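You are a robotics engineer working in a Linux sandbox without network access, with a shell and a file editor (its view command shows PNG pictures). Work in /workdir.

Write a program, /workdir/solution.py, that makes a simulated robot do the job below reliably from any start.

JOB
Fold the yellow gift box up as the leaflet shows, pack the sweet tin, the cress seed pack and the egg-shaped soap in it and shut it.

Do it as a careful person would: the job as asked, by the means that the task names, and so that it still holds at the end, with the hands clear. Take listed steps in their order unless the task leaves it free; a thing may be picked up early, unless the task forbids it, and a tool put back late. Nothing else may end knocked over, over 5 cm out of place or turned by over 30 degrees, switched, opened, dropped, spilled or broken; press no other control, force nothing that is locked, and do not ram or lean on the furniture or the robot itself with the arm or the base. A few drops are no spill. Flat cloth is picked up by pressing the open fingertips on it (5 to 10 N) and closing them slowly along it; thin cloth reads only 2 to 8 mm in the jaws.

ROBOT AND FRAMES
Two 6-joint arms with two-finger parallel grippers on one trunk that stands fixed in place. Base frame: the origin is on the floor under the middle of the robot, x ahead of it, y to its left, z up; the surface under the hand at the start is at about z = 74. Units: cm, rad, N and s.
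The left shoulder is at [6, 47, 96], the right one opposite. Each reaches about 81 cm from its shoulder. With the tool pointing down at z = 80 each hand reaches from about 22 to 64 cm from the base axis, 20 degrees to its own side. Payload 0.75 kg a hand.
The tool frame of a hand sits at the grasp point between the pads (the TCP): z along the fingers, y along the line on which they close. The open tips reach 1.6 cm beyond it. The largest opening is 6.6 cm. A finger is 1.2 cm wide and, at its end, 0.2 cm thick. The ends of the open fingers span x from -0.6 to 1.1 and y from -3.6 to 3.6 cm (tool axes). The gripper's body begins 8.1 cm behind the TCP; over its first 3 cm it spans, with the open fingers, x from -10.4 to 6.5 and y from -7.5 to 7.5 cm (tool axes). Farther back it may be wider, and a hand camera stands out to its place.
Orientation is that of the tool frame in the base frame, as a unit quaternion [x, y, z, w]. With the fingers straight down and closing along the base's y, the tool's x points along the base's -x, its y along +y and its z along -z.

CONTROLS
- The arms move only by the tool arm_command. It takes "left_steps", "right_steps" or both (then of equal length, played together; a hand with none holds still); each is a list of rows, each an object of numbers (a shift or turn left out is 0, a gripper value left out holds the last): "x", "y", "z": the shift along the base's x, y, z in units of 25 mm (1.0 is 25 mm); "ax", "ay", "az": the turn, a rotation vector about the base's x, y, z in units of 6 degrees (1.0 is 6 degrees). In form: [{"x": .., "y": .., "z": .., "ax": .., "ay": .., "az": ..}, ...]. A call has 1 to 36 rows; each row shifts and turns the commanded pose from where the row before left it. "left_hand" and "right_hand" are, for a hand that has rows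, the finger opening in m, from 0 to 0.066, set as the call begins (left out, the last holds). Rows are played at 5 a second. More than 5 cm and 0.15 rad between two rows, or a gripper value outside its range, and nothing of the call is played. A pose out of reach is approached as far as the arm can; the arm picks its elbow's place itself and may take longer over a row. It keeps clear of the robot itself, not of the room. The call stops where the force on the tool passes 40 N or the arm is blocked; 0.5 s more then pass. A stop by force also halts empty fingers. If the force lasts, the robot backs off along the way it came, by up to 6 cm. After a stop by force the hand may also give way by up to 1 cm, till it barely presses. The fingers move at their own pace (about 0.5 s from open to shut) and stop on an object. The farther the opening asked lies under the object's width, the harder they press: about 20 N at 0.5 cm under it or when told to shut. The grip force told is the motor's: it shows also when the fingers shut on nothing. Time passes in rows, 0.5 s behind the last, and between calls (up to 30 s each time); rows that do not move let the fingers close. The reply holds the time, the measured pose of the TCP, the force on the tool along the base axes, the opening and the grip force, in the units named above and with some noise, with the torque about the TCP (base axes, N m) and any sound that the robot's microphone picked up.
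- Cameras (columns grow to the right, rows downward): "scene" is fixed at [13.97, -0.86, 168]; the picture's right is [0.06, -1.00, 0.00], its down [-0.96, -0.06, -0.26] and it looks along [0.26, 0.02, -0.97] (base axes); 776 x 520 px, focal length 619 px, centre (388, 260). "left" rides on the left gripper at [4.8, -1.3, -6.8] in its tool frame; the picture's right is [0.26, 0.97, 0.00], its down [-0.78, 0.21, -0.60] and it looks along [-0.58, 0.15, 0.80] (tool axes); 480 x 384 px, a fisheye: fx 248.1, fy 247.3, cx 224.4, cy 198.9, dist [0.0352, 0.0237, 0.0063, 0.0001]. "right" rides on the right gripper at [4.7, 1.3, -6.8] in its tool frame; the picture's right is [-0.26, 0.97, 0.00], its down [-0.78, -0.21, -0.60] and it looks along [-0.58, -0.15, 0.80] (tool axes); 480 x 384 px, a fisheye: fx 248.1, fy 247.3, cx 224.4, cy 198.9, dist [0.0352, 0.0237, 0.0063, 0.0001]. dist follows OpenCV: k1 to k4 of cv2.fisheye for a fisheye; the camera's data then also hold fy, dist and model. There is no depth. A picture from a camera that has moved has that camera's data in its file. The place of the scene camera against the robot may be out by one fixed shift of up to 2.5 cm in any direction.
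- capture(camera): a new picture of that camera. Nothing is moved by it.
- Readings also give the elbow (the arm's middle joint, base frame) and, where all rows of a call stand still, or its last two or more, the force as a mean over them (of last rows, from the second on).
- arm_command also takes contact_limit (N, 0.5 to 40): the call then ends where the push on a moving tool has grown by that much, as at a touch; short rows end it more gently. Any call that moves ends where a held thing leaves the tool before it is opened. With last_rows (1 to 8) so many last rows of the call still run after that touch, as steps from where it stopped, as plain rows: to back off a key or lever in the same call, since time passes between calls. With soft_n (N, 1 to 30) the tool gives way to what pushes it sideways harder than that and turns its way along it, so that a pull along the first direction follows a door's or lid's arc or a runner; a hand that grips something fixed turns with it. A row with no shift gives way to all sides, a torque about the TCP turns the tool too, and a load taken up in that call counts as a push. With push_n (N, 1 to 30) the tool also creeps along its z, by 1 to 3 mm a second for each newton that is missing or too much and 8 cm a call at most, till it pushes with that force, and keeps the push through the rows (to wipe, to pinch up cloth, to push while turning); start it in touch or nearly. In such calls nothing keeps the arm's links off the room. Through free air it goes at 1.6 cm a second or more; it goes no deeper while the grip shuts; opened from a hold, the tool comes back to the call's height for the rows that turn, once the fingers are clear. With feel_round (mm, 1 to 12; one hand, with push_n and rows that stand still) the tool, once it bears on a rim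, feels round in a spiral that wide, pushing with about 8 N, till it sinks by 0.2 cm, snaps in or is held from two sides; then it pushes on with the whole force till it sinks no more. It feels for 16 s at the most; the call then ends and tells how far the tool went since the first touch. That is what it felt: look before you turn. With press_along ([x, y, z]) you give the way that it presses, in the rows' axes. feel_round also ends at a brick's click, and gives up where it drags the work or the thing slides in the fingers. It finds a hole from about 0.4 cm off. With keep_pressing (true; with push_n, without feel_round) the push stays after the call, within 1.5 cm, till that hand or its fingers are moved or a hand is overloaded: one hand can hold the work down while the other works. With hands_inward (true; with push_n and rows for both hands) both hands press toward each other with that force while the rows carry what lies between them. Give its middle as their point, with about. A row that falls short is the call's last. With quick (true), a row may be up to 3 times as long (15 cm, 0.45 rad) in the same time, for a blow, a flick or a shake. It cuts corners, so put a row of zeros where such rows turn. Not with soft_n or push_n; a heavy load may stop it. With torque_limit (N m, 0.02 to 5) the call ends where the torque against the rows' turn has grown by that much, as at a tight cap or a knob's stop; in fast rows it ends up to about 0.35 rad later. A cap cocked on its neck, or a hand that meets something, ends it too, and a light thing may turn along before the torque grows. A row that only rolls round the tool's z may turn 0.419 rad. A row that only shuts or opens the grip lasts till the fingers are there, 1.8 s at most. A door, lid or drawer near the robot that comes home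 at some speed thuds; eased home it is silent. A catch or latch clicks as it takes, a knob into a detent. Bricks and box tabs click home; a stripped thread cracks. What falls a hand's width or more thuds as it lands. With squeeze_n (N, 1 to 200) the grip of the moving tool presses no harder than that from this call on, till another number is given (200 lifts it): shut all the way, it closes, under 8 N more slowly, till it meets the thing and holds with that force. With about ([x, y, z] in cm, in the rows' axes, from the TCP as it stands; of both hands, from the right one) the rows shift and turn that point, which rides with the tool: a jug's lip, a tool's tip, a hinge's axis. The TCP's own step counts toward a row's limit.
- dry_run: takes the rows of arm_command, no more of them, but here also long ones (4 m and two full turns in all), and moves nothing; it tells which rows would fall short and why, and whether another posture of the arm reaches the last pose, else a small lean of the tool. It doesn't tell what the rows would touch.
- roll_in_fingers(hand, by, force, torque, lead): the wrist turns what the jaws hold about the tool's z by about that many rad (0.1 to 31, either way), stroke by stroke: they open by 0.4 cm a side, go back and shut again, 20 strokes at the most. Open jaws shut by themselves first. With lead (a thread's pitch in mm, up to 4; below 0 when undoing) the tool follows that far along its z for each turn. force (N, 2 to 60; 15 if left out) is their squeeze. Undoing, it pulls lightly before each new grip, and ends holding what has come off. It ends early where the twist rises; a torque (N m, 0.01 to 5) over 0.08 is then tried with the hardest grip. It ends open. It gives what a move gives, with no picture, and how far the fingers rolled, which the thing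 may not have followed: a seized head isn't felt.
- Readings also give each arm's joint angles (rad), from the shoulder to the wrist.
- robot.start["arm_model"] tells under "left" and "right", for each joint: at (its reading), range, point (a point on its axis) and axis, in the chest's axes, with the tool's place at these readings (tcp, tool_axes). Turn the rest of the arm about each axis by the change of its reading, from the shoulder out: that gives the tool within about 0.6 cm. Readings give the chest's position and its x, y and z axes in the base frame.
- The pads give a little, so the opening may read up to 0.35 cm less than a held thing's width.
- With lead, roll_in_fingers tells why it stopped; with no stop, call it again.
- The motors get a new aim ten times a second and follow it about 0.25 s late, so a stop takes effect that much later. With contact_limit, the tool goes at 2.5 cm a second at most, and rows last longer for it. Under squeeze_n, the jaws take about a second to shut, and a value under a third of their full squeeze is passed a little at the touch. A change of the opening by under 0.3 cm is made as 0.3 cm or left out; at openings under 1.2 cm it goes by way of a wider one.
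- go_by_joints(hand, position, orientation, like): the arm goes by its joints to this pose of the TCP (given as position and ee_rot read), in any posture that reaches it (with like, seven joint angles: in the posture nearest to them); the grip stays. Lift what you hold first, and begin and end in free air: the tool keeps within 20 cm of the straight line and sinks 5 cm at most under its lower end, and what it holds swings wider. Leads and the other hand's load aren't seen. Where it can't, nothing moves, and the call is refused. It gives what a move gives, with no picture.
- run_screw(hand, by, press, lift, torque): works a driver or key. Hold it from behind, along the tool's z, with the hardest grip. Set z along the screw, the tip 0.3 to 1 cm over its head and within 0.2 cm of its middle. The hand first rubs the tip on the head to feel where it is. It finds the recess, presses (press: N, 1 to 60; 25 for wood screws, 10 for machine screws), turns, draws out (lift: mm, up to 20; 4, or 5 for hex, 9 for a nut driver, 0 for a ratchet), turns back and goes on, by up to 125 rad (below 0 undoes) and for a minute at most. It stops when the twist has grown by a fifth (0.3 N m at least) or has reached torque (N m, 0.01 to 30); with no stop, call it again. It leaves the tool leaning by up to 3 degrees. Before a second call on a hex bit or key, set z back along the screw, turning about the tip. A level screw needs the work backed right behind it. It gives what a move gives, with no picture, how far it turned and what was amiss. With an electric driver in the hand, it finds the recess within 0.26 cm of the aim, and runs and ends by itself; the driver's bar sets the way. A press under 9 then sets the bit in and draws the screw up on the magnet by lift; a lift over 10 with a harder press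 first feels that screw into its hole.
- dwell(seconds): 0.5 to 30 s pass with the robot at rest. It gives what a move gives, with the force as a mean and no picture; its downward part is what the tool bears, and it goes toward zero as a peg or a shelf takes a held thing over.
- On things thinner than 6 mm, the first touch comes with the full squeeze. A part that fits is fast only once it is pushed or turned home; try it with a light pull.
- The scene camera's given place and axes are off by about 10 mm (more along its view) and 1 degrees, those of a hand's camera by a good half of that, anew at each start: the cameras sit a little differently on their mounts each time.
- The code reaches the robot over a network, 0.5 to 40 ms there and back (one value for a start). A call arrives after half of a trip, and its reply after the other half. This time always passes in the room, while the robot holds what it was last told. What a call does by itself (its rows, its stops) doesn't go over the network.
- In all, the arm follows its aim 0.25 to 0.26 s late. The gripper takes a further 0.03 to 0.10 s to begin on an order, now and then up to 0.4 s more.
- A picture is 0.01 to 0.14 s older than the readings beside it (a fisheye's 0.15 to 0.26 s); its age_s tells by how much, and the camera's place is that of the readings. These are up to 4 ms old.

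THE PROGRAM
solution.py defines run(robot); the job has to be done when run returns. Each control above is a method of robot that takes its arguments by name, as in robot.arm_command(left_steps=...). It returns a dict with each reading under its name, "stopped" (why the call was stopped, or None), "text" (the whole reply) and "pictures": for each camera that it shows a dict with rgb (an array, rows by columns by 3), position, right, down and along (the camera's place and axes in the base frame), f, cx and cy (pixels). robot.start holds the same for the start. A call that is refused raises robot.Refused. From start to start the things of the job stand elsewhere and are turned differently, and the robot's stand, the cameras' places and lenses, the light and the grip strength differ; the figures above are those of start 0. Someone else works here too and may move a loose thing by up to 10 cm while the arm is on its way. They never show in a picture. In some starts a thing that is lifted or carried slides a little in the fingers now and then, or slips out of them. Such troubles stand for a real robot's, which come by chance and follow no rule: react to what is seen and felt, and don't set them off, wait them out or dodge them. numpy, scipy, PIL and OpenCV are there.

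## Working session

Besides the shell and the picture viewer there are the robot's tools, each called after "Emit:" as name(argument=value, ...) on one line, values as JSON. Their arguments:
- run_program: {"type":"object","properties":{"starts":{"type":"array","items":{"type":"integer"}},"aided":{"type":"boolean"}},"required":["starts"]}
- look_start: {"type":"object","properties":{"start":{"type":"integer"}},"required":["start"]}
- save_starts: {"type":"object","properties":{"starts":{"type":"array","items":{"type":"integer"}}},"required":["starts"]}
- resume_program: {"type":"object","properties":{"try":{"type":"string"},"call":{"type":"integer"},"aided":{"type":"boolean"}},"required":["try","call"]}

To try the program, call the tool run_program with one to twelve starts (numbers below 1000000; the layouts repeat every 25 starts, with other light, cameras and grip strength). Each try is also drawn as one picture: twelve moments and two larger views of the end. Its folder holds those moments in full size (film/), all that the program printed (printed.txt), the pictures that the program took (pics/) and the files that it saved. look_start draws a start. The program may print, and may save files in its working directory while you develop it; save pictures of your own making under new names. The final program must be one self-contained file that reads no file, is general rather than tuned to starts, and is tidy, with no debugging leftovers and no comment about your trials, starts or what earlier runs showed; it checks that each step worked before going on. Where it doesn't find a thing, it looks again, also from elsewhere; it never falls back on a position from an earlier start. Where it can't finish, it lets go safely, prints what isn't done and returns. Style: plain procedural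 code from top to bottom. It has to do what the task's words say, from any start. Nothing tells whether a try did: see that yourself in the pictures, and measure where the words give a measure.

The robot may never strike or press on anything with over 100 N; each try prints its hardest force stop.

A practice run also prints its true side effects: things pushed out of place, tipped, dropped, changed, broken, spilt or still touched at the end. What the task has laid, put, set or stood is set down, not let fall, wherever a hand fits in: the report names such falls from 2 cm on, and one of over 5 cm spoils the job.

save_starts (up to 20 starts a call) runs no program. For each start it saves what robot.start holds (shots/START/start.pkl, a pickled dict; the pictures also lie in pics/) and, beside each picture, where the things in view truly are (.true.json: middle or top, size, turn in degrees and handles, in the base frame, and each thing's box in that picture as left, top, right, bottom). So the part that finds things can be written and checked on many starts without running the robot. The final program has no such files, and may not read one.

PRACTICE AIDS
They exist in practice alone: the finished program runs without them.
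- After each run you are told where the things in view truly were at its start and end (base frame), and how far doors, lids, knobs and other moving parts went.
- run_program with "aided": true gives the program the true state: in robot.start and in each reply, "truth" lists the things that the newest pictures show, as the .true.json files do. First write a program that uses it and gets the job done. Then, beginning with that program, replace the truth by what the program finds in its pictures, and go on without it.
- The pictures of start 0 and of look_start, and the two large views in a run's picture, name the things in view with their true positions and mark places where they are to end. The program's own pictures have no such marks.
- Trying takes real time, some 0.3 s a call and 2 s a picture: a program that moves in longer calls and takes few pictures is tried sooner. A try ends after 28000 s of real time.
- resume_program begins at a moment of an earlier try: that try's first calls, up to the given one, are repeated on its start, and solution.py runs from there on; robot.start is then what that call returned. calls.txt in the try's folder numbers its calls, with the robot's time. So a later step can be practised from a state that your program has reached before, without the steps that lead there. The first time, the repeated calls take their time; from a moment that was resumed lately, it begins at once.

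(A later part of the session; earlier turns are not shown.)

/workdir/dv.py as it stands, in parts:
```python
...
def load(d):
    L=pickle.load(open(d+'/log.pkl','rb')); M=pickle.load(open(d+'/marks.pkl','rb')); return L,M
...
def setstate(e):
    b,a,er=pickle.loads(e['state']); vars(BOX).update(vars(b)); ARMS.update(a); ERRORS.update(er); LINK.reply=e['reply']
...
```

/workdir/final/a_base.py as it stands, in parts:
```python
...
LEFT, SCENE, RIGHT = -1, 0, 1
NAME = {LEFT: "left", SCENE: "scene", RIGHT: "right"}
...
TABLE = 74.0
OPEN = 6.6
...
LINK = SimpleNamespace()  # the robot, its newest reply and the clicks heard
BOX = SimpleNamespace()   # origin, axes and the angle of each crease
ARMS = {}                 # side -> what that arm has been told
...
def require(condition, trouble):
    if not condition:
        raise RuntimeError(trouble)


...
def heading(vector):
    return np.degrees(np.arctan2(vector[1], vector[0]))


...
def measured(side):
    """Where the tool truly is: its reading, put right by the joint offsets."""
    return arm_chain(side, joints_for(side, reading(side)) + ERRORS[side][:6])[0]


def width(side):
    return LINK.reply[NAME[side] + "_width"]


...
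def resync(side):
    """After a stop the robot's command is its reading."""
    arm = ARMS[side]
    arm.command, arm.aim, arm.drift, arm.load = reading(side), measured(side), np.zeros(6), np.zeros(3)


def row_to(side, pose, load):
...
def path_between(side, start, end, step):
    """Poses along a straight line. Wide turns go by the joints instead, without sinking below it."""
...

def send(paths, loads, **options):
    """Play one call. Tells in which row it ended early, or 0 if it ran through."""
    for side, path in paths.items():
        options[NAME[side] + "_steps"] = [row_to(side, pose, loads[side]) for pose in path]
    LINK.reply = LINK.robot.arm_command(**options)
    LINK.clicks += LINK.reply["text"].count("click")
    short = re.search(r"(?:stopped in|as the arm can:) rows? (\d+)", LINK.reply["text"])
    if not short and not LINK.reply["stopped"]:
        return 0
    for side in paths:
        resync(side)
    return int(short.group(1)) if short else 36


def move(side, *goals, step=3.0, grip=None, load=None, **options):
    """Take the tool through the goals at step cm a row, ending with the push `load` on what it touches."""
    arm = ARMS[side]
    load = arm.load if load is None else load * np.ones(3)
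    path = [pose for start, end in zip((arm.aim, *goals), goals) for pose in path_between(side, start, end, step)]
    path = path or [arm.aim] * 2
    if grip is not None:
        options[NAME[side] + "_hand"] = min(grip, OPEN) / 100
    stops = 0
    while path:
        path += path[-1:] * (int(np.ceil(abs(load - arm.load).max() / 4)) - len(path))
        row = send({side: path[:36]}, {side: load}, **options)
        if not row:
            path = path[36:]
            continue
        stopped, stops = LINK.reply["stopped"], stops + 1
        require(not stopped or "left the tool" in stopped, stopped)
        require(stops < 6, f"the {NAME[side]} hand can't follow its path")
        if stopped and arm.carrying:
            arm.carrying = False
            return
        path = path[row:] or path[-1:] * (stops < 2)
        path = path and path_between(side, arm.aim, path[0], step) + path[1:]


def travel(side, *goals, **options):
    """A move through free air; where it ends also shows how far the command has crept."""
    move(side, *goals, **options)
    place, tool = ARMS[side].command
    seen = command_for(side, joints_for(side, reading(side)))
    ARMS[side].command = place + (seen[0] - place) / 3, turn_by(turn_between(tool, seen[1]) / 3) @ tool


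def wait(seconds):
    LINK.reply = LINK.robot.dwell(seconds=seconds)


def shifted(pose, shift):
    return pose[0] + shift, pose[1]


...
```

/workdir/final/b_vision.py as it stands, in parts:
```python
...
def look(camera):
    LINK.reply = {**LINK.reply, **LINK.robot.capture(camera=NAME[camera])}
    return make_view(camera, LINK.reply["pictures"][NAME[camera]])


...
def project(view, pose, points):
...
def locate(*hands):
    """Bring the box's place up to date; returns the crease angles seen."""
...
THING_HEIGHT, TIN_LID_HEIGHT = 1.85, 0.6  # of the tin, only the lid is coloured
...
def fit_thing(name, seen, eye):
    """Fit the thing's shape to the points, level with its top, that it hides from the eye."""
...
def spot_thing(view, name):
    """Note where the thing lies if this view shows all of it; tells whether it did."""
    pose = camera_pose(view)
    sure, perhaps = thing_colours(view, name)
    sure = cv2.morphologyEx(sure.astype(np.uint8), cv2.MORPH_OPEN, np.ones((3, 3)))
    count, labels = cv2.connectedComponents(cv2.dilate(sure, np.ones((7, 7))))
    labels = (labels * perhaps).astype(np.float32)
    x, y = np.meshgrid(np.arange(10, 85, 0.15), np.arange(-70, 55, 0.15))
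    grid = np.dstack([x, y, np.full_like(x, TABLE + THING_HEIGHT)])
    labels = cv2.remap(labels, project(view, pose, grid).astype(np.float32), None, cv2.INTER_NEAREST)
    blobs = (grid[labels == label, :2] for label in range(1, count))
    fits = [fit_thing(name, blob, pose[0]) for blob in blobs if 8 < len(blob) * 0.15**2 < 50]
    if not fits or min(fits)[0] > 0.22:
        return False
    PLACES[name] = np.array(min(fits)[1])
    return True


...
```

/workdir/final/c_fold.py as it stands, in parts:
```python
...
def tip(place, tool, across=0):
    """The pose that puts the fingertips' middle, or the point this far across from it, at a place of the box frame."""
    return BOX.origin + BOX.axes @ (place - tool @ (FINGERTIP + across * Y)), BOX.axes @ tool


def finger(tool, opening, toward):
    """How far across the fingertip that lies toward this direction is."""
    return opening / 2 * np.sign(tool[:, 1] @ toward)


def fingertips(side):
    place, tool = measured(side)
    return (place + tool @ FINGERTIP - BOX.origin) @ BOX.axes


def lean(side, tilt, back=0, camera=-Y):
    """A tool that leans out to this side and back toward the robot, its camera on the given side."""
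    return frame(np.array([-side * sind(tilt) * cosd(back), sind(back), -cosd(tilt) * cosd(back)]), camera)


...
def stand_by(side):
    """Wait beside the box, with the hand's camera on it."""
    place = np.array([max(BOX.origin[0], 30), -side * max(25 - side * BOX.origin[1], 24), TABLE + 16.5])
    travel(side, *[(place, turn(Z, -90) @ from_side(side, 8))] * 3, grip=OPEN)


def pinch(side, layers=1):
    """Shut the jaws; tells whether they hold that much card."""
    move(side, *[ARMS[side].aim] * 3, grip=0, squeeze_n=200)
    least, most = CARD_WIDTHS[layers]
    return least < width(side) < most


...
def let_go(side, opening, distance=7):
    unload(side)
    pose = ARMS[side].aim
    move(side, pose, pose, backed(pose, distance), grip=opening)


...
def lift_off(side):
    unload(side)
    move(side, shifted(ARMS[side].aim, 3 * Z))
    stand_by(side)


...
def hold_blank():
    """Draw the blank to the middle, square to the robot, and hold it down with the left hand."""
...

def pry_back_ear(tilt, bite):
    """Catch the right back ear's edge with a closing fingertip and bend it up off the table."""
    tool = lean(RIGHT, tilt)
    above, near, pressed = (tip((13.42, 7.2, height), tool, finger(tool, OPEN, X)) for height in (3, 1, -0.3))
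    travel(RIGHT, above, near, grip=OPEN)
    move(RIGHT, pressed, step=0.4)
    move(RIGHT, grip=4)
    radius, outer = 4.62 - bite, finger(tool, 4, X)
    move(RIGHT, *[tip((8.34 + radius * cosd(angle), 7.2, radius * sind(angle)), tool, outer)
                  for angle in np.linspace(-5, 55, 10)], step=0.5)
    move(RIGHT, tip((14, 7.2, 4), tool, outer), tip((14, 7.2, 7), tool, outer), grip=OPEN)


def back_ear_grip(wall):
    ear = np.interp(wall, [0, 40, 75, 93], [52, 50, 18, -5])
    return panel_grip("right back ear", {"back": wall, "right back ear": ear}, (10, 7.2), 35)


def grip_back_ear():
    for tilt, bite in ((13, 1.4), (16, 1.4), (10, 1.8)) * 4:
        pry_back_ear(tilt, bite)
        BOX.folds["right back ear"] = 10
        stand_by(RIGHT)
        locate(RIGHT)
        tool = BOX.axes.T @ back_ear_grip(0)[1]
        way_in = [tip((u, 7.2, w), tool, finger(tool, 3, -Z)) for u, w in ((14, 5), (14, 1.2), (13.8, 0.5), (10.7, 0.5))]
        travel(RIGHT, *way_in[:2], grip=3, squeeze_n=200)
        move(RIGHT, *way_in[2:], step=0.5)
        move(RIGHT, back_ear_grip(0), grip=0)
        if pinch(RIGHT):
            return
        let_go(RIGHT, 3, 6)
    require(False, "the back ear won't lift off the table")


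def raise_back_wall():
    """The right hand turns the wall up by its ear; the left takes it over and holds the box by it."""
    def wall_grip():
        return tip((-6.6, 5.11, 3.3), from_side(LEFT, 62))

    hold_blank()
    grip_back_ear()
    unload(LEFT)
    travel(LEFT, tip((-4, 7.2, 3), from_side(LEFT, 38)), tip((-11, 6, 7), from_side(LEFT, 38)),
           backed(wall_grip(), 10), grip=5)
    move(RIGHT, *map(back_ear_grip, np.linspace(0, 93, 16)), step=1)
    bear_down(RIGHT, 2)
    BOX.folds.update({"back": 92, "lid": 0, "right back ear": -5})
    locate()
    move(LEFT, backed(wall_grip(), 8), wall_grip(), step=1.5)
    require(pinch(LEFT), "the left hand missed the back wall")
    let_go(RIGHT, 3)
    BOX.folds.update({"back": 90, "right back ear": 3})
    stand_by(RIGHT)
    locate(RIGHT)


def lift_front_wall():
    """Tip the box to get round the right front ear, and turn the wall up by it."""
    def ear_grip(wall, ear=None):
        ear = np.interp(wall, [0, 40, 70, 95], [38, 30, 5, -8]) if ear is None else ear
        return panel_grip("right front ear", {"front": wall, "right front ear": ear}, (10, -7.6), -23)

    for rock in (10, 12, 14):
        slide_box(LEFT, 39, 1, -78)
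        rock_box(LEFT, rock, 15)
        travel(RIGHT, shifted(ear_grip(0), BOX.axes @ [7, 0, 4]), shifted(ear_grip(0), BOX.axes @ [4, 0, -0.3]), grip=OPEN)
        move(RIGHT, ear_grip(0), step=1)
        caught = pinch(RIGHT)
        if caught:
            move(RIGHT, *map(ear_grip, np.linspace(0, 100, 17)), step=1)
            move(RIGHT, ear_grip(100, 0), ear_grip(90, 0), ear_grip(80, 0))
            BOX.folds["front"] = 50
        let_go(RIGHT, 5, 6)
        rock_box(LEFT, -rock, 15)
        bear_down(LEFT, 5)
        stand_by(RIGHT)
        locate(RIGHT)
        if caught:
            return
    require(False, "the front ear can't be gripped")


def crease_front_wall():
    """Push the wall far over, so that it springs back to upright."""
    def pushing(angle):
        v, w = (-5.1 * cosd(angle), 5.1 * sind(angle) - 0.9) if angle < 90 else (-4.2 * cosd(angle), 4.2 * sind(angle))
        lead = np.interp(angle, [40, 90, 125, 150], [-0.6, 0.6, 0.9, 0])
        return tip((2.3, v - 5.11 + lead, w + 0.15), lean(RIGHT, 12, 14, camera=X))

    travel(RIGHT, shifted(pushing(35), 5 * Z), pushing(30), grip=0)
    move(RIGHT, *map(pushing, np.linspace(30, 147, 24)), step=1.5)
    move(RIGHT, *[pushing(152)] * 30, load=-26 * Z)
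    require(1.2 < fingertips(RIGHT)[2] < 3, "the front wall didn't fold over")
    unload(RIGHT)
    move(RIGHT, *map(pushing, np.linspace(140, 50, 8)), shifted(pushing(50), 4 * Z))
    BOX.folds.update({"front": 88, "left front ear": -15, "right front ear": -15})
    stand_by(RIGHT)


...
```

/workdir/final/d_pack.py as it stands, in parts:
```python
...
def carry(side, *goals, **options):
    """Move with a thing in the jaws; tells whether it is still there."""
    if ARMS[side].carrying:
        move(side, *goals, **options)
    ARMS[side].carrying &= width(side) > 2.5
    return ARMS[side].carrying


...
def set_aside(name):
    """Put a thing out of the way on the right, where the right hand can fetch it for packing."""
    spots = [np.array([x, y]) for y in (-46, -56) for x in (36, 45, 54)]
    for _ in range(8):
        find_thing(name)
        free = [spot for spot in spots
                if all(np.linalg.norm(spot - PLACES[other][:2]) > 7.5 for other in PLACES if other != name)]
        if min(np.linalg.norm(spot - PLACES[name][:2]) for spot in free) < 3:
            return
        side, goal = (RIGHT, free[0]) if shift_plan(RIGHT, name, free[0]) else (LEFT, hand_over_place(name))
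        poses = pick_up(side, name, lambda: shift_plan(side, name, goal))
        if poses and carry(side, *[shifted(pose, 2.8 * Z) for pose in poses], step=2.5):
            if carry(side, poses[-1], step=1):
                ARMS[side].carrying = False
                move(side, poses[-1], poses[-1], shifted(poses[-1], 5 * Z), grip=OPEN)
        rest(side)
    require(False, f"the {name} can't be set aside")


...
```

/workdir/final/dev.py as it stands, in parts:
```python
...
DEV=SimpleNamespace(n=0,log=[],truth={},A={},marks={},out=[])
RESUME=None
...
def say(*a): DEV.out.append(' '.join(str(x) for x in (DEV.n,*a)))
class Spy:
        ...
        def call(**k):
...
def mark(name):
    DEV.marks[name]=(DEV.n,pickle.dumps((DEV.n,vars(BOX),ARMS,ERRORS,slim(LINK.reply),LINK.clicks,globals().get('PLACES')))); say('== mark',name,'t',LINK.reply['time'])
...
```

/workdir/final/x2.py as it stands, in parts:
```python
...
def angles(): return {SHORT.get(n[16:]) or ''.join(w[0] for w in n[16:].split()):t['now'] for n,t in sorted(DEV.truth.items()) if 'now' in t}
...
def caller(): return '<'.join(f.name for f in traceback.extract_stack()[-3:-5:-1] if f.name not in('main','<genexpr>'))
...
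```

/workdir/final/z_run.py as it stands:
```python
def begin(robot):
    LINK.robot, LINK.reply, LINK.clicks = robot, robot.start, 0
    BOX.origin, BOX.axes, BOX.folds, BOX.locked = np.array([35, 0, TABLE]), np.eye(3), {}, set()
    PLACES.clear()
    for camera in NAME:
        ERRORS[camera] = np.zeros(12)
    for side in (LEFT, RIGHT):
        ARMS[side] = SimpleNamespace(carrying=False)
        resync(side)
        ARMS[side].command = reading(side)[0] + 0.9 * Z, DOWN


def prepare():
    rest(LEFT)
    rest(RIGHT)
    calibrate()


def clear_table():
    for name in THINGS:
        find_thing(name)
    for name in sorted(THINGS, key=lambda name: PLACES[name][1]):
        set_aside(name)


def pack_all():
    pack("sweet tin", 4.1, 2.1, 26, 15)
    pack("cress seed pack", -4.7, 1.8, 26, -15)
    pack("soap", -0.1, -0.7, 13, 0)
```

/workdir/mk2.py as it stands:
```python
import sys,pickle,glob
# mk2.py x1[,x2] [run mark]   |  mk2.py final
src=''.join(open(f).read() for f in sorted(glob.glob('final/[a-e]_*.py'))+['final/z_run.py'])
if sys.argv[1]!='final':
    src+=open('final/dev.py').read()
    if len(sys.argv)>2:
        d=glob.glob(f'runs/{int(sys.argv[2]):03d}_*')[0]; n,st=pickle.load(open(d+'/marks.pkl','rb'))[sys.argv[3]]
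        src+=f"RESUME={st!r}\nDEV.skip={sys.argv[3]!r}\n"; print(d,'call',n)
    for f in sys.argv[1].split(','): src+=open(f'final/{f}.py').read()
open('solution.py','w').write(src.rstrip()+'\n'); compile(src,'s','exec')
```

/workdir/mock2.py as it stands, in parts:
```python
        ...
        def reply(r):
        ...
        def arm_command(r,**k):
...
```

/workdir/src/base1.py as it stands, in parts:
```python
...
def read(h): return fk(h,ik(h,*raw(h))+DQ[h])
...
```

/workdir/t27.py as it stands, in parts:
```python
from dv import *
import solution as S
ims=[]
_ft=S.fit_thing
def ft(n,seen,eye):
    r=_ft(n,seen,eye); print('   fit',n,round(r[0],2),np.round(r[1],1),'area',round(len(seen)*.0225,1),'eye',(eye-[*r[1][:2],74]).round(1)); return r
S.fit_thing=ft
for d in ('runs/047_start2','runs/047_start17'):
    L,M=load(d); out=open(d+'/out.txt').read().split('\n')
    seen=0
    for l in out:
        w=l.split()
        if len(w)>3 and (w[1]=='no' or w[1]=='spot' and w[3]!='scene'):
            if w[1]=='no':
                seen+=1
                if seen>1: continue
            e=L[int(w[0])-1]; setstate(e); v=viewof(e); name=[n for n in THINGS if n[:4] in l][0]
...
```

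View /workdir/pics/a.png

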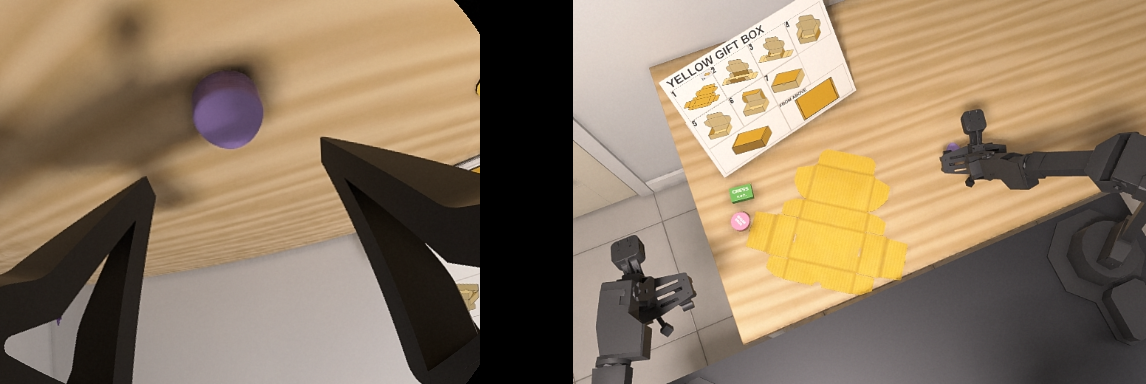

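```bash
cd /workdir && cat > tt.py <<'E'
from dv import *
L,M=load('runs/049_start12')
for e in L[59:65]: print(e['n'],e['reply']['left_position'],e['reply']['left_ee_rot'],e['reply']['right_position'])
E
python tt.py; python - <<'E'
s=open('final/b_vision.py').read()
a=s.index("    count, labels = cv2.connectedComponents"); b=s.index("    if not fits or min(fits)")
s=s[:a]+'''    x, y = np.meshgrid(np.arange(10, 85, 0.15), np.arange(-70, 55, 0.15))
    grid = np.dstack([x, y, np.full_like(x, TABLE + THING_HEIGHT)])
    pixels, fits = project(view, pose, grid).astype(np.float32), []
    for margin in (7, 45):
        count, labels = cv2.connectedComponents(cv2.dilate(sure, np.ones((margin, margin))))
        labels = cv2.remap((labels * perhaps).astype(np.float32), pixels, None, cv2.INTER_NEAREST)
        blobs = (grid[labels == label, :2] for label in range(1, count))
        fits += [fit_thing(name, blob, pose[0]) for blob in blobs if 8 < len(blob) * 0.15**2 < 50]
'''+s[b:]
open('final/b_vision.py','w').write(s)
s=open('final/d_pack.py').read()
s=s.replace('''            if carry(side, poses[-1], step=1):
                ARMS[side].carrying = False
                move(side, poses[-1], poses[-1], shifted(poses[-1], 5 * Z), grip=OPEN)
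''','''            down = shifted(poses[-1], 0.3 * Z)
            if carry(side, down, step=1):
                ARMS[side].carrying = False
                move(side, down, down, shifted(down, 5 * Z), grip=OPEN)
''')
open('final/d_pack.py','w').write(s)
E
python mk2.py x2; sed -i "s#for d in ('runs/047_start2','runs/047_start17')#for d in sys.argv[1:]#" t27.py; python t27.py runs/049_start5 | cut -c1-100
cat > final/x3.py <<'E'
def outer_tip():
    tl=BOX.axes.T@measured(RIGHT)[1]; p=fingertips(RIGHT)+tl[:,1]*finger(tl,width(RIGHT),X); return f"u{p[0]-12.96:+.2f} v{p[1]:.1f} w{p[2]:.2f} f{LINK.reply['right_finger_force']:.0f}"
def trial(k,tilt,N):
    tool=lean(RIGHT,tilt); P=lambda u,w,o:tip((u,7.2,w),tool,finger(tool,o,X)); T=[]
    travel(RIGHT,P(13.42,2.5,OPEN),P(13.42,1,OPEN),grip=OPEN,squeeze_n=200,load=0)
    move(RIGHT,P(13.42,-.2,OPEN),step=.4)
    move(RIGHT,grip=5)
    F=BOX.axes@[-N,0,0]
    move(RIGHT,P(12.85,-.05,5),load=F); T.append(outer_tip()); A=[]
    for w in (.4,.7,.95,1.2,1.45):
        move(RIGHT,P(12.85-w*w/9,w,5),load=F); look(RIGHT); A.append(angles()['rbe'])
        if len(A)==1: T.append(outer_tip())
        if A[-1]>10.5 or A[-1]<1.5 and w>.5: break
    say('T',tilt,N,*T,'|',outer_tip(),A)
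    move(RIGHT,P(13.42,w,OPEN),P(14.5,2,OPEN),grip=OPEN,load=0)
def main():
    if not RESUME:
        for s in('prepare','clear_table'): globals()[s](); mark(s)
    if not RESUME or DEV.skip!='hold_blank': hold_blank(); mark('hold_blank')
    for k,v in enumerate(itertools.product((3,6,9),(4,10,16,22))):
        trial(k,*v)
        if k%2==1: stand_by(RIGHT); locate(RIGHT)
E
sed -i 's#d=glob.glob(f.runs/{int(sys.argv\[2\]):03d}_\*.)\[0\]#d=glob.glob("runs/0"+sys.argv[2]+("" if "_" in sys.argv[2] else "_*"))[0]#' mk2.py; python mk2.py x2,x3 49_start1 clear_table
```

```text
60 [28.13, 40.15, 102.28] [-0.003, 1.0, -0.001, 0.009] [34.87, -45.48, 78.72]
61 [28.13, 40.15, 102.28] [-0.002, 1.0, -0.001, 0.009] [34.99, -45.42, 76.1]
62 [28.13, 40.16, 102.28] [-0.003, 1.0, -0.001, 0.009] [34.1, -45.02, 76.18]
63 [28.13, 40.16, 102.28] [-0.003, 1.0, -0.001, 0.009] [34.1, -45.02, 76.18]
64 [28.13, 40.16, 102.28] [-0.003, 1.0, -0.001, 0.009] [34.1, -45.02, 76.18]
65 [28.13, 40.16, 102.28] [-0.003, 1.0, -0.001, 0.009] [34.1, -45.02, 76.18]
55 no spot soap
   fit soap 0.36 [ 44.  -31.4 106.3] area 15.8 eye [-10.2   3.   10.9]
   fit soap 0.12 [ 43.8 -31.4  77.6] area 17.8 eye [-10.    2.9  10.9]
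runs/049_start1 call 100
```

Emit:
resume_program(try="049_start1", call=100, aided=true)

```text
start 1: the program ran to its end; ended at 443 s after 186 calls; force stops 0; side effects: gift box is still touched; gift box lid is still touched; picture: runs/050_start1/film.png
truly, at the start (base frame, cm): yellow gift box middle [29.3, -13.2, 74.1], turned -67.0 degrees; sweet tin middle [35.6, 13.5, 74.9], turned 12.0 degrees; yellow gift box inside top [29.7, -13.0, 74.2], turned -67.0 degrees; cress seed pack middle [32.6, 22.7, 74.9], turned -89.0 degrees; egg-shaped soap middle [43.2, -31.6, 74.9], turned -1.0 degrees; yellow gift box left lid wing middle [39.8, 1.7, 74.1], turned to 0.0 degrees (shut 90.0, open 0.0); yellow gift box left back ear middle [32.1, -0.5, 74.1], turned to 0.0 degrees (shut 90.0, open 0.0); yellow gift box left inner wall middle [22.8, 2.3, 74.1], turned to -0.0 degrees (shut 90.0, open 0.0); yellow gift box left wall top middle [23.8, -0.3, 74.1], turned to -0.0 degrees (shut 90.0, open 0.0); yellow gift box left outer wall middle [24.9, -2.9, 74.1], turned to -0.0 degrees (shut 90.0, open 0.0); yellow gift box lid middle [43.4, -7.2, 74.1], turned to -0.0 degrees (shut 90.0, open 0.0); yellow gift box back wall middle [36.4, -10.2, 74.1], turned to -0.0 degrees (shut 90.0, open 0.0); yellow gift box tuck flap middle [50.1, -4.4, 74.1], turned to -0.0 degrees (shut 90.0, open 0.0); yellow gift box left front ear middle [18.3, -6.4, 74.1], turned to -0.0 degrees (shut 90.0, open 0.0); yellow gift box right outer wall middle [33.7, -23.5, 74.1], turned to -0.0 degrees (shut 90.0, open 0.0); yellow gift box front wall middle [22.2, -16.2, 74.1], turned to 0.0 degrees (shut 90.0, open 0.0)
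truly, at the end (base frame, cm): yellow gift box middle [28.4, -5.4, 74.1], turned -87.0 degrees; sweet tin middle [44.9, -46.4, 74.9], turned 16.0 degrees; yellow gift box inside top [28.8, -5.4, 74.2], turned -87.0 degrees; cress seed pack middle [53.9, -46.7, 74.9], turned -91.0 degrees; egg-shaped soap middle [35.7, -46.1, 74.9], turned -4.0 degrees; yellow gift box back wall middle [36.1, -5.0, 74.1], turned to -0.0 degrees (shut 90.0, open 0.0); yellow gift box left back ear middle [35.3, 5.6, 74.1], turned to 0.8 degrees (shut 90.0, open 0.0); yellow gift box lid middle [43.7, -4.5, 74.1], turned to 0.0 degrees (shut 90.0, open 0.0); yellow gift box left lid wing middle [43.3, 5.1, 74.1], turned to 0.8 degrees (shut 90.0, open 0.0); yellow gift box left outer wall middle [27.7, 5.8, 74.1], turned to 0.3 degrees (shut 90.0, open 0.0); yellow gift box left wall top middle [27.6, 8.6, 74.1], turned to 0.0 degrees (shut 90.0, open 0.0); yellow gift box right back ear middle [36.5, -15.5, 74.4], turned to 6.7 degrees (shut 90.0, open 0.0); yellow gift box right lid wing middle [44.4, -14.2, 74.1], turned to 0.4 degrees (shut 90.0, open 0.0); yellow gift box front wall middle [20.7, -5.9, 74.1], turned to 0.2 degrees (shut 90.0, open 0.0); yellow gift box tuck flap middle [50.9, -4.1, 74.1], turned to 0.1 degrees (shut 90.0, open 0.0); yellow gift box left inner wall middle [27.4, 11.4, 74.1], turned to -0.0 degrees (shut 90.0, open 0.0)
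truly, parts that move: yellow gift box left lid wing turns from 90 (shut) to 0 (open) degrees: 0 at the start, 0 to 0.8 on the way, 0.8 at the end; yellow gift box left back ear turns from 90 (shut) to 0 (open) degrees: 0 at the start, 0 to 0.8 on the way, 0.8 at the end; yellow gift box left inner wall turns from 90 (shut) to 0 (open) degrees: -0 at the start, -0 to -0 on the way, -0 at the end; yellow gift box left wall top turns from 90 (shut) to 0 (open) degrees: -0 at the start, -0 to -0 on the way, 0 at the end; yellow gift box left outer wall turns from 90 (shut) to 0 (open) degrees: -0 at the start, -0 to 0.4 on the way, 0.3 at the end; yellow gift box lid turns from 90 (shut) to 0 (open) degrees: -0 at the start, -0 to 0.1 on the way, 0 at the end; yellow gift box back wall turns from 90 (shut) to 0 (open) degrees: -0 at the start, -0 to -0 on the way, -0 at the end; yellow gift box tuck flap turns from 90 (shut) to 0 (open) degrees: -0 at the start, -0 to 0.1 on the way, 0.1 at the end
```

```bash
cd /workdir; grep " T \|>>" runs/050_start1/out.txt | cut -c1-200
```

```text
134 T 3 4 u+0.02 v7.3 w0.04 f3 u+0.02 v7.3 w0.20 f3 | u-0.10 v7.2 w0.54 f0 [2.2, 1.1]
147 T 3 10 u+0.03 v7.2 w0.03 f5 u+0.02 v7.2 w0.07 f5 | u-0.09 v7.2 w0.97 f4 [1.6, 6.3, 8.6, 12.5]
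163 T 3 16 u-0.02 v7.3 w0.06 f7 u-0.01 v7.3 w0.12 f7 | u-2.50 v6.9 w1.63 f0 [1.2, 3.6, 6.8, 0.1]
174 T 3 22 u-0.46 v7.4 w0.08 f7 u-0.57 v7.3 w0.26 f7 | u-0.66 v7.4 w0.87 f8 [3.4, 7.0, 11.2]
186 T 6 4 u+0.00 v7.5 w0.05 f1 u+0.01 v7.4 w0.23 f1 | u-0.54 v6.9 w0.57 f0 [2.2, 1.3]
199 T 6 10 u-0.01 v7.3 w0.03 f4 u-0.03 v7.3 w0.26 f4 | u-0.19 v7.4 w1.24 f5 [3.8, 7.5, 10.4, 16.1]
215 T 6 16 u-0.01 v7.5 w0.06 f7 u-0.01 v7.4 w0.25 f6 | u-3.12 v6.3 w1.82 f0 [2.0, 4.9, 8.7, 1.0]
226 T 6 22 u-0.52 v7.2 w0.06 f8 u-0.60 v7.2 w0.22 f7 | u-0.69 v7.2 w0.90 f8 [3.1, 6.6, 11.8]
242 T 9 4 u-0.01 v7.2 w0.04 f3 u-0.01 v7.2 w0.14 f3 | u-0.11 v7.3 w1.04 f2 [2.4, 5.6, 9.5, 13.9]
257 T 9 10 u-0.03 v7.5 w0.07 f6 u-0.01 v7.5 w0.22 f5 | u-2.33 v6.7 w1.79 f0 [2.0, 4.6, 6.7, 2.0, 2.0]
273 T 9 16 u-0.02 v7.3 w0.07 f7 u-0.04 v7.3 w0.09 f8 | u-0.20 v7.3 w1.19 f7 [2.1, 8.2, 9.9, 15.8]
282 T 9 22 u-0.50 v7.4 w0.09 f8 u-0.66 v7.3 w0.44 f6 | u-0.70 v7.3 w0.82 f8 [8.4, 13.0]
```

```bash
cd /workdir && python - <<'E'
s=open('final/x3.py').read()
s=s.replace("for w in (.4,.7,.95,1.2,1.45):","for w in (1.05,1.05):").replace("w,5),load=F); look","w,5),load=F,step=.4); look").replace("        if A[-1]>10.5 or A[-1]<1.5 and w>.5: break\n","        if A[-1]<3: break\n        if len(A)==1: wait(4)\n")
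s=s.replace("itertools.product((3,6,9),(4,10,16,22))","list(itertools.product((4,10,15,20,26),(7,11)))*2")
open('final/x3.py','w').write(s)
E
python mk2.py x2,x3 49_start1 clear_table
```

```text
runs/049_start1 call 100
```

Emit:
resume_program(try="049_start1", call=100, aided=true)

```text
start 1: the program ran to its end; ended at 599 s after 250 calls; force stops 0; side effects: gift box is still touched; gift box lid is still touched; picture: runs/051_start1/film.png
truly, at the start (base frame, cm): yellow gift box middle [29.3, -13.2, 74.1], turned -67.0 degrees; sweet tin middle [35.6, 13.5, 74.9], turned 12.0 degrees; yellow gift box inside top [29.7, -13.0, 74.2], turned -67.0 degrees; cress seed pack middle [32.6, 22.7, 74.9], turned -89.0 degrees; egg-shaped soap middle [43.2, -31.6, 74.9], turned -1.0 degrees; yellow gift box left lid wing middle [39.8, 1.7, 74.1], turned to 0.0 degrees (shut 90.0, open 0.0); yellow gift box left back ear middle [32.1, -0.5, 74.1], turned to 0.0 degrees (shut 90.0, open 0.0); yellow gift box left inner wall middle [22.8, 2.3, 74.1], turned to -0.0 degrees (shut 90.0, open 0.0); yellow gift box left wall top middle [23.8, -0.3, 74.1], turned to -0.0 degrees (shut 90.0, open 0.0); yellow gift box left outer wall middle [24.9, -2.9, 74.1], turned to -0.0 degrees (shut 90.0, open 0.0); yellow gift box lid middle [43.4, -7.2, 74.1], turned to -0.0 degrees (shut 90.0, open 0.0); yellow gift box back wall middle [36.4, -10.2, 74.1], turned to -0.0 degrees (shut 90.0, open 0.0); yellow gift box tuck flap middle [50.1, -4.4, 74.1], turned to -0.0 degrees (shut 90.0, open 0.0); yellow gift box left front ear middle [18.3, -6.4, 74.1], turned to -0.0 degrees (shut 90.0, open 0.0); yellow gift box right outer wall middle [33.7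, -23.5, 74.1], turned to -0.0 degrees (shut 90.0, open 0.0); yellow gift box front wall middle [22.2, -16.2, 74.1], turned to 0.0 degrees (shut 90.0, open 0.0)
truly, at the end (base frame, cm): yellow gift box middle [28.3, -7.0, 74.1], turned -86.0 degrees; sweet tin middle [44.9, -46.4, 74.9], turned 16.0 degrees; yellow gift box inside top [28.7, -7.0, 74.2], turned -86.0 degrees; cress seed pack middle [53.9, -46.7, 74.9], turned -91.0 degrees; egg-shaped soap middle [35.7, -46.1, 74.9], turned -4.0 degrees; yellow gift box back wall middle [36.0, -6.6, 74.1], turned to 0.0 degrees (shut 90.0, open 0.0); yellow gift box left back ear middle [35.2, 3.9, 74.1], turned to 0.3 degrees (shut 90.0, open 0.0); yellow gift box lid middle [43.6, -6.1, 74.1], turned to 0.0 degrees (shut 90.0, open 0.0); yellow gift box left lid wing middle [43.1, 3.6, 74.1], turned to 0.2 degrees (shut 90.0, open 0.0); yellow gift box left outer wall middle [27.6, 4.1, 74.1], turned to 0.0 degrees (shut 90.0, open 0.0); yellow gift box left wall top middle [27.4, 7.0, 74.1], turned to -0.0 degrees (shut 90.0, open 0.0); yellow gift box left inner wall middle [27.3, 9.7, 74.1], turned to -0.0 degrees (shut 90.0, open 0.0); yellow gift box right back ear middle [36.5, -16.8, 75.1], turned to 28.0 degrees (shut 90.0, open 0.0); yellow gift box front wall middle [20.7, -7.5, 74.1], turned to -0.0 degrees (shut 90.0, open 0.0); yellow gift box left front ear middle [20.1, 3.0, 74.1], turned to 0.0 degrees (shut 90.0, open 0.0); yellow gift box tuck flap middle [50.8, -5.7, 74.1], turned to -0.0 degrees (shut 90.0, open 0.0)
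truly, parts that move: yellow gift box left lid wing turns from 90 (shut) to 0 (open) degrees: 0 at the start, 0 to 0.2 on the way, 0.2 at the end; yellow gift box left back ear turns from 90 (shut) to 0 (open) degrees: 0 at the start, 0 to 0.3 on the way, 0.3 at the end; yellow gift box left inner wall turns from 90 (shut) to 0 (open) degrees: -0 at the start, -0 to -0 on the way, -0 at the end; yellow gift box left wall top turns from 90 (shut) to 0 (open) degrees: -0 at the start, -0 to -0 on the way, -0 at the end; yellow gift box left outer wall turns from 90 (shut) to 0 (open) degrees: -0 at the start, -0 to 0.1 on the way, 0 at the end; yellow gift box lid turns from 90 (shut) to 0 (open) degrees: -0 at the start, -0 to -0 on the way, 0 at the end; yellow gift box back wall turns from 90 (shut) to 0 (open) degrees: -0 at the start, -0 to -0 on the way, 0 at the end; yellow gift box tuck flap turns from 90 (shut) to 0 (open) degrees: -0 at the start, -0 to -0 on the way, -0 at the end
```

```bash
cd /workdir; grep " T \|>>" runs/051_start1/out.txt | cut -c1-200 | awk '{print $3,$4,$5,$7,$8,"|",$9,$11,$12,"|",$16,$18,$19}'
```

```text
4 7 u+0.03 w0.04 f4 | u-1.45 w1.03 f0 | w1.03 [0.7] 
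4 11 u+0.02 w0.02 f6 | u-0.06 w0.68 f6 | w0.78 [8.5, 9.9]
10 7 u-0.01 w0.06 f4 | u-1.42 w1.04 f0 | w1.04 [0.8] 
10 11 u-0.12 w0.06 f5 | u-0.27 w0.88 f4 | w1.02 [16.2, 17.9]
15 7 u-0.08 w0.08 f3 | u-0.32 w1.09 f2 | w1.27 [19.4, 33.0]
15 11 u-1.43 w0.12 f0 | u-1.80 w1.12 f0 | w1.31 [41.9, 44.7]
20 7 u-1.09 w0.10 f0 | u-1.17 w1.21 f0 | w1.34 [31.4, 33.1]
20 11 u-1.42 w0.14 f0 | u-1.79 w1.24 f1 | w1.32 [39.5, 41.0]
26 7 u-1.12 w0.17 f0 | u-1.29 w1.33 f0 | w1.45 [32.1, 33.3]
26 11 u-1.51 w0.17 f0 | u-1.85 w1.31 f0 | w1.46 [38.0, 40.0]
4 7 u-0.77 w0.06 f1 | u-1.28 w1.02 f0 | w1.15 [38.6, 40.5]
4 11 u-1.35 w0.10 f0 | u-2.09 w1.16 f0 | w1.28 [51.3, 53.0]
10 7 u-1.14 w0.08 f1 | u-1.33 w1.10 f1 | w1.25 [37.1, 39.6]
10 11 u-1.63 w0.09 f1 | u-2.04 w1.30 f0 | w1.43 [47.5, 49.4]
15 7 u-0.46 w0.08 f2 | u-1.20 w1.07 f0 | w1.21 [33.2, 35.2]
15 11 u-1.43 w0.11 f0 | u-1.87 w1.28 f0 | w1.40 [42.9, 44.7]
20 7 u-0.36 w0.08 f2 | u-1.14 w1.02 f0 | w1.14 [29.8, 32.0]
20 11 u-0.83 w0.12 f0 | u-1.82 w1.21 f0 | w1.50 [39.6, 43.6]
26 7 u-1.27 w0.29 f0 | u-1.31 w1.26 f0 | w1.36 [31.2, 32.5]
26 11 u-1.58 w0.22 f0 | u-1.81 w1.30 f0 | w1.51 [37.1, 39.6]
```

```bash
cd /workdir && cat > tt.py <<'E'
from dv import *
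for s in (2,10,16):
  L,M=load(f'runs/049_start{s}')
  for e in L[-5:-3]:
    setstate(e); p=fingertips(RIGHT); print(s,e['n'],e['reply']['time'],p,round(np.degrees(np.arctan2(p[2]-.25,-5.11-p[1]))),e['reply']['right_wrist_force'])
E
python tt.py; grep -v "^  File\|^    \|spot" runs/049_start2/out.txt | sed 's/raise_back_wall/rbw/g; s/lift_front_wall/lfw/g' | cut -c1-150 | sed -n 3,22p
```

```text
2 176 395.9 [ 1.71 -1.72  2.87] 142 [-9.5, -10.8, 6.4]
2 177 402.4 [ 2.06 -1.83  1.15] 165 [3.9, 5.8, 13.3]
10 204 447.7 [ 1.83 -1.66  2.91] 142 [-8.3, -8.9, 5.7]
10 205 454.3 [ 2.17 -1.66  1.14] 166 [1.5, 4.6, 12.6]
16 178 403.4 [ 1.88 -1.69  2.82] 143 [-7.8, -10.1, 5.6]
16 179 410.0 [ 2.21 -1.81  1.1 ] 166 [1.8, 3.5, 13.9]
111 hold_blank<rbw [1001, 1001] at [36.6 15.5] -91 moved [-0.1 -0.2  0.1] ERR [-0.2 -0.2  0.1] tilt 0  
127 hold_blank<rbw [762, 762] at [28.5 -5.6] -89 moved [-0.   0.4  1. ] ERR [-0.3 -0.1 -0. ] tilt 0  
132 hold_blank<rbw [417, 417] at [28.5 -5.7] -89 moved [ 0.  -0.1  0. ] ERR [-0.3 -0.2 -0. ] tilt 0  
140 grip_back_ear<rbw [408, 408] at [28.6 -5.6] -88 moved [0.1 0.1 0.6] ERR [-0.2 -0.2 -0.4] tilt 0 rbe=24 
144 pinch grip_back_ear<rbw 0.07
148 bear rbw 1 [9.77 5.15 2.51] [9.78 5.2  2.48]
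149 rbw [128, 128] at [28.7 -5.1] -89 moved [ 0.2  0.6 -0.6] ERR [-0.3 -0.1  0. ] tilt 1 B=92 rbe=-6 
151 pinch rbw 0.09
156 rbw [272, 273] at [28.6 -5.3] -89 moved [-0.1 -0.2  0.2] ERR [-0.3 -0.3 -0.8] tilt 1 B=90 
156 == mark rbw t 353.3
159 bear slide_box<lfw 2 [-6.7   5.05  3.55] [-6.71  5.18  3.08]
162 slide_box<lfw [444, 444] at [38.9  1. ] -78 moved [-0.1  0.  -0.3] ERR [-0.3 -0.2 -0.3] tilt 0 rbe=5 
166 pinch lfw 0.07
171 bear lfw 1 [-6.71  5.29  3.17] [-6.66  5.39  3.09]
174 lfw [423, 423] at [39.2  1. ] -79 moved [ 0.2 -0.  -0.5] ERR [-0.2 -0.2  0.2] tilt 0 F=49 seenF49
174 == mark lfw t 387.3
180 END F=166 lfe=-72 rfe=-72 widths 0.09 0.0
180 Traceback (most recent call last):
RuntimeError: the front wall didn't fold over
```

```bash
cd /workdir && python - <<'E'
s=open('final/a_base.py').read()
a=s.index('def send('); b=s.index('def travel(')
s=s[:a]+'''def send(paths, loads, **options):
    """Play one call. Tells in which row it ended early (0 if it ran through), and what stopped it."""
    for side, path in paths.items():
        options[NAME[side] + "_steps"] = [row_to(side, pose, loads[side]) for pose in path]
    LINK.reply = LINK.robot.arm_command(**options)
    LINK.clicks += LINK.reply["text"].count("click")
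    stopped = LINK.reply["stopped"] or ""
    short = re.search(r"(?:stopped in|as the arm can:) rows? (\\d+)", LINK.reply["text"])
    if not short and not stopped:
        return 0, stopped
    for side in paths:
        resync(side)
    for side in {LEFT, RIGHT} - set(paths):
        if f"({NAME[side]} hand)" in stopped:  # the hand at rest has given way: put it back
            aim, load = ARMS[side].aim, ARMS[side].load
            resync(side)
            move(side, aim, load=load)
    return int(short.group(1)) if short else 36, stopped


def move(side, *goals, step=3.0, grip=None, load=None, **options):
    """Take the tool through the goals at step cm a row, ending with the push `load` on what it touches."""
    arm = ARMS[side]
    load = arm.load if load is None else load * np.ones(3)
    path = [pose for start, end in zip((arm.aim, *goals), goals) for pose in path_between(side, start, end, step)]
    path = path or [arm.aim] * 2
    if grip is not None:
        options[NAME[side] + "_hand"] = min(grip, OPEN) / 100
    stops = knocks = 0
    while path:
        path += path[-1:] * (int(np.ceil(abs(load - arm.load).max() / 4)) - len(path))
        row, stopped = send({side: path[:36]}, {side: load}, **options)
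        if not row:
            path = path[36:]
            continue
        if "left the tool" in stopped and arm.carrying:
            arm.carrying = False
            return
        stops, knocks = stops + 1, knocks + (stopped != "" and "left the tool" not in stopped)
        require(stops < 6 and knocks < 3, f"the {NAME[side]} hand can't follow its path")
        path = path[row:] or path[-1:] * (stops < 2)
        path = path and path_between(side, arm.aim, path[0], step) + path[1:]


'''+s[b:]
open('final/a_base.py','w').write(s)

s=open('final/c_fold.py').read()
a=s.index('def pry_back_ear('); b=s.index('def back_ear_grip(')
s=s[:a]+'''def pry_back_ear(tilt, push):
    """Press a fingertip against the right back ear's edge and bend the ear up off the table."""
    def at(u, w, opening):
        return tip((u, 7.2, w), tool, finger(tool, opening, X))

    tool = lean(RIGHT, tilt)
    travel(RIGHT, at(13.42, 3, OPEN), at(13.42, 1, OPEN), grip=OPEN)
    move(RIGHT, at(13.42, -0.2, OPEN), step=0.4)
    move(RIGHT, grip=5)
    move(RIGHT, at(12.85, -0.05, 5), load=-push * BOX.axes[:, 0])
    move(RIGHT, at(12.75, 1, 5), at(12.3, 2.1, 5), step=0.4)
    move(RIGHT, at(11.4, 3.2, 5), step=0.4)
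    move(RIGHT, at(13.5, 3.2, 5), at(14, 4, 5), at(14, 7, 5), step=1.2, load=0)


'''+s[b:]
a=s.index('def grip_back_ear('); b=s.index('def raise_back_wall(')
s=s[:a]+'''def grip_back_ear():
    def under(u, w):
        tool = BOX.axes.T @ back_ear_grip(0)[1]
        return tip((u, 7.2, w), tool, finger(tool, 3, -Z))

    for _ in range(5):
        hold_blank()
        for tilt, push in ((10, 11), (6, 11), (13, 9), (9, 15)):
            pry_back_ear(tilt, push)
            BOX.folds["right back ear"] = 15
            stand_by(RIGHT)
            locate(RIGHT)
            travel(RIGHT, under(14, 5), under(14, 1.2), grip=3)
            move(RIGHT, under(13.8, 0.6), under(12, 0.6), step=0.5)
            if lag(RIGHT) < 0.7:
                move(RIGHT, under(10.7, 0.6), step=0.5)
                move(RIGHT, back_ear_grip(0), grip=0)
                if pinch(RIGHT):
                    return
            let_go(RIGHT, 3, 6)
        lift_off(LEFT)
    require(False, "the back ear won't lift off the table")


'''+s[b:]
s=s.replace("    hold_blank()\n    grip_back_ear()\n","    grip_back_ear()\n").replace('''    BOX.folds.update({"back": 92, "lid": 0, "right back ear": -5})
    locate()
''','').replace('{"back": 90, "right back ear": 3}','{"back": 90, "lid": 0, "right back ear": 3}')
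s=s.replace('''def lean(side''','''def lag(side):
    return np.linalg.norm(measured(side)[0] - ARMS[side].aim[0])


def lean(side''')
s=s.replace('''    move(RIGHT, *[pushing(152)] * 30, load=-26 * Z)
    require(1.2 < fingertips(RIGHT)[2] < 3, "the front wall didn't fold over")
''','''    for force in range(6, 31, 3):
        move(RIGHT, *[pushing(152)] * 3, load=-force * Z)
        _, v, w = fingertips(RIGHT)
        angle = heading([-5.11 - v, w - 0.25])
        if angle > 156:
            break
    require(152 < angle < 172, "the front wall didn't fold over")
    wait(4)
''')
open('final/c_fold.py','w').write(s)
s=open('final/x2.py').read()
s=s.replace("STAGES=","""_un=unload
def unload(side):
    if 'crease_front' in caller(): p=fingertips(side); say('overfold',ARMS[side].load[2],round(heading([-5.11-p[1],p[2]-.25])))
    _un(side)
STAGES=""",1)
open('final/x2.py','w').write(s)
E
cat > o.sh <<'E'
#!/bin/sh
# o.sh run_start [from [to]] : compact log
grep -v "^  File\|^    \|spot\|^$" runs/0$1/out.txt | awk -v a=${2:-0} -v b=${3:-9999} '$1+0==0||($1>=a&&$1<=b)' | sed 's/<[a-z_]*//; s/ERR \[[^]]*\] //; s/moved //; s/  */ /g; s/(the readings.*//' | cut -c1-170
E
chmod +x o.sh; python mk2.py x2 && python mock2.py 4 12 | cut -c1-150 | head -5
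```

```text
12 grip_back_ear:821<raise_back_wall:837 {'r rail-table': 1.29}
12 grip_back_ear:824<raise_back_wall:837 {'r rail-table': 1.17}
```

```bash
cd /workdir && ls && ls runs | tail -20 && wc -l final/*.py solution.py && cat mk2.py o.sh
```

```text
dv.py
final
fit.pkl
geo.py
kin.py
log.pkl
mk.py
mk2.py
mock.py
mock2.py
mos.py
o.sh
pic.py
pics
runs
shots
solution.py
src
start0
t1.py
t10.py
t11.py
t12.py
t13.py
t14.py
t15.py
t16.py
t17.py
t18.py
t19.py
t2.py
t20.py
t21.py
t22.py
t23.py
t24.py
t25.py
t26.py
t27.py
t3.py
t4.py
t5.py
t6.py
t7.py
t8.py
t9.py
tips.py
tt.py
view.py
046_start17
046_start23
047_start17
047_start2
048_start1
048_start10
048_start13
048_start14
048_start15
048_start2
049_start1
049_start10
049_start12
049_start14
049_start16
049_start19
049_start2
049_start5
050_start1
051_start1
   278 final/a_base.py
   349 final/b_vision.py
   406 final/c_fold.py
   204 final/d_pack.py
    33 final/dev.py
     7 final/x1.py
    34 final/x2.py
    23 final/x3.py
    31 final/z_run.py
  1335 solution.py
  2700 total
import sys,pickle,glob
# mk2.py x1[,x2] [run mark]   |  mk2.py final
src=''.join(open(f).read() for f in sorted(glob.glob('final/[a-e]_*.py'))+['final/z_run.py'])
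if sys.argv[1]!='final':
    src+=open('final/dev.py').read()
    if len(sys.argv)>2:
        d=glob.glob("runs/0"+sys.argv[2]+("" if "_" in sys.argv[2] else "_*"))[0]; n,st=pickle.load(open(d+'/marks.pkl','rb'))[sys.argv[3]]
        src+=f"RESUME={st!r}\nDEV.skip={sys.argv[3]!r}\n"; print(d,'call',n)
    for f in sys.argv[1].split(','): src+=open(f'final/{f}.py').read()
open('solution.py','w').write(src.rstrip()+'\n'); compile(src,'s','exec')
#!/bin/sh
# o.sh run_start [from [to]] : compact log
grep -v "^  File\|^    \|spot\|^$" runs/0$1/out.txt | awk -v a=${2:-0} -v b=${3:-9999} '$1+0==0||($1>=a&&$1<=b)' | sed 's/<[a-z_]*//; s/ERR \[[^]]*\] //; s/moved //; s/  */ /g; s/(the readings.*//' | cut -c1-170
```

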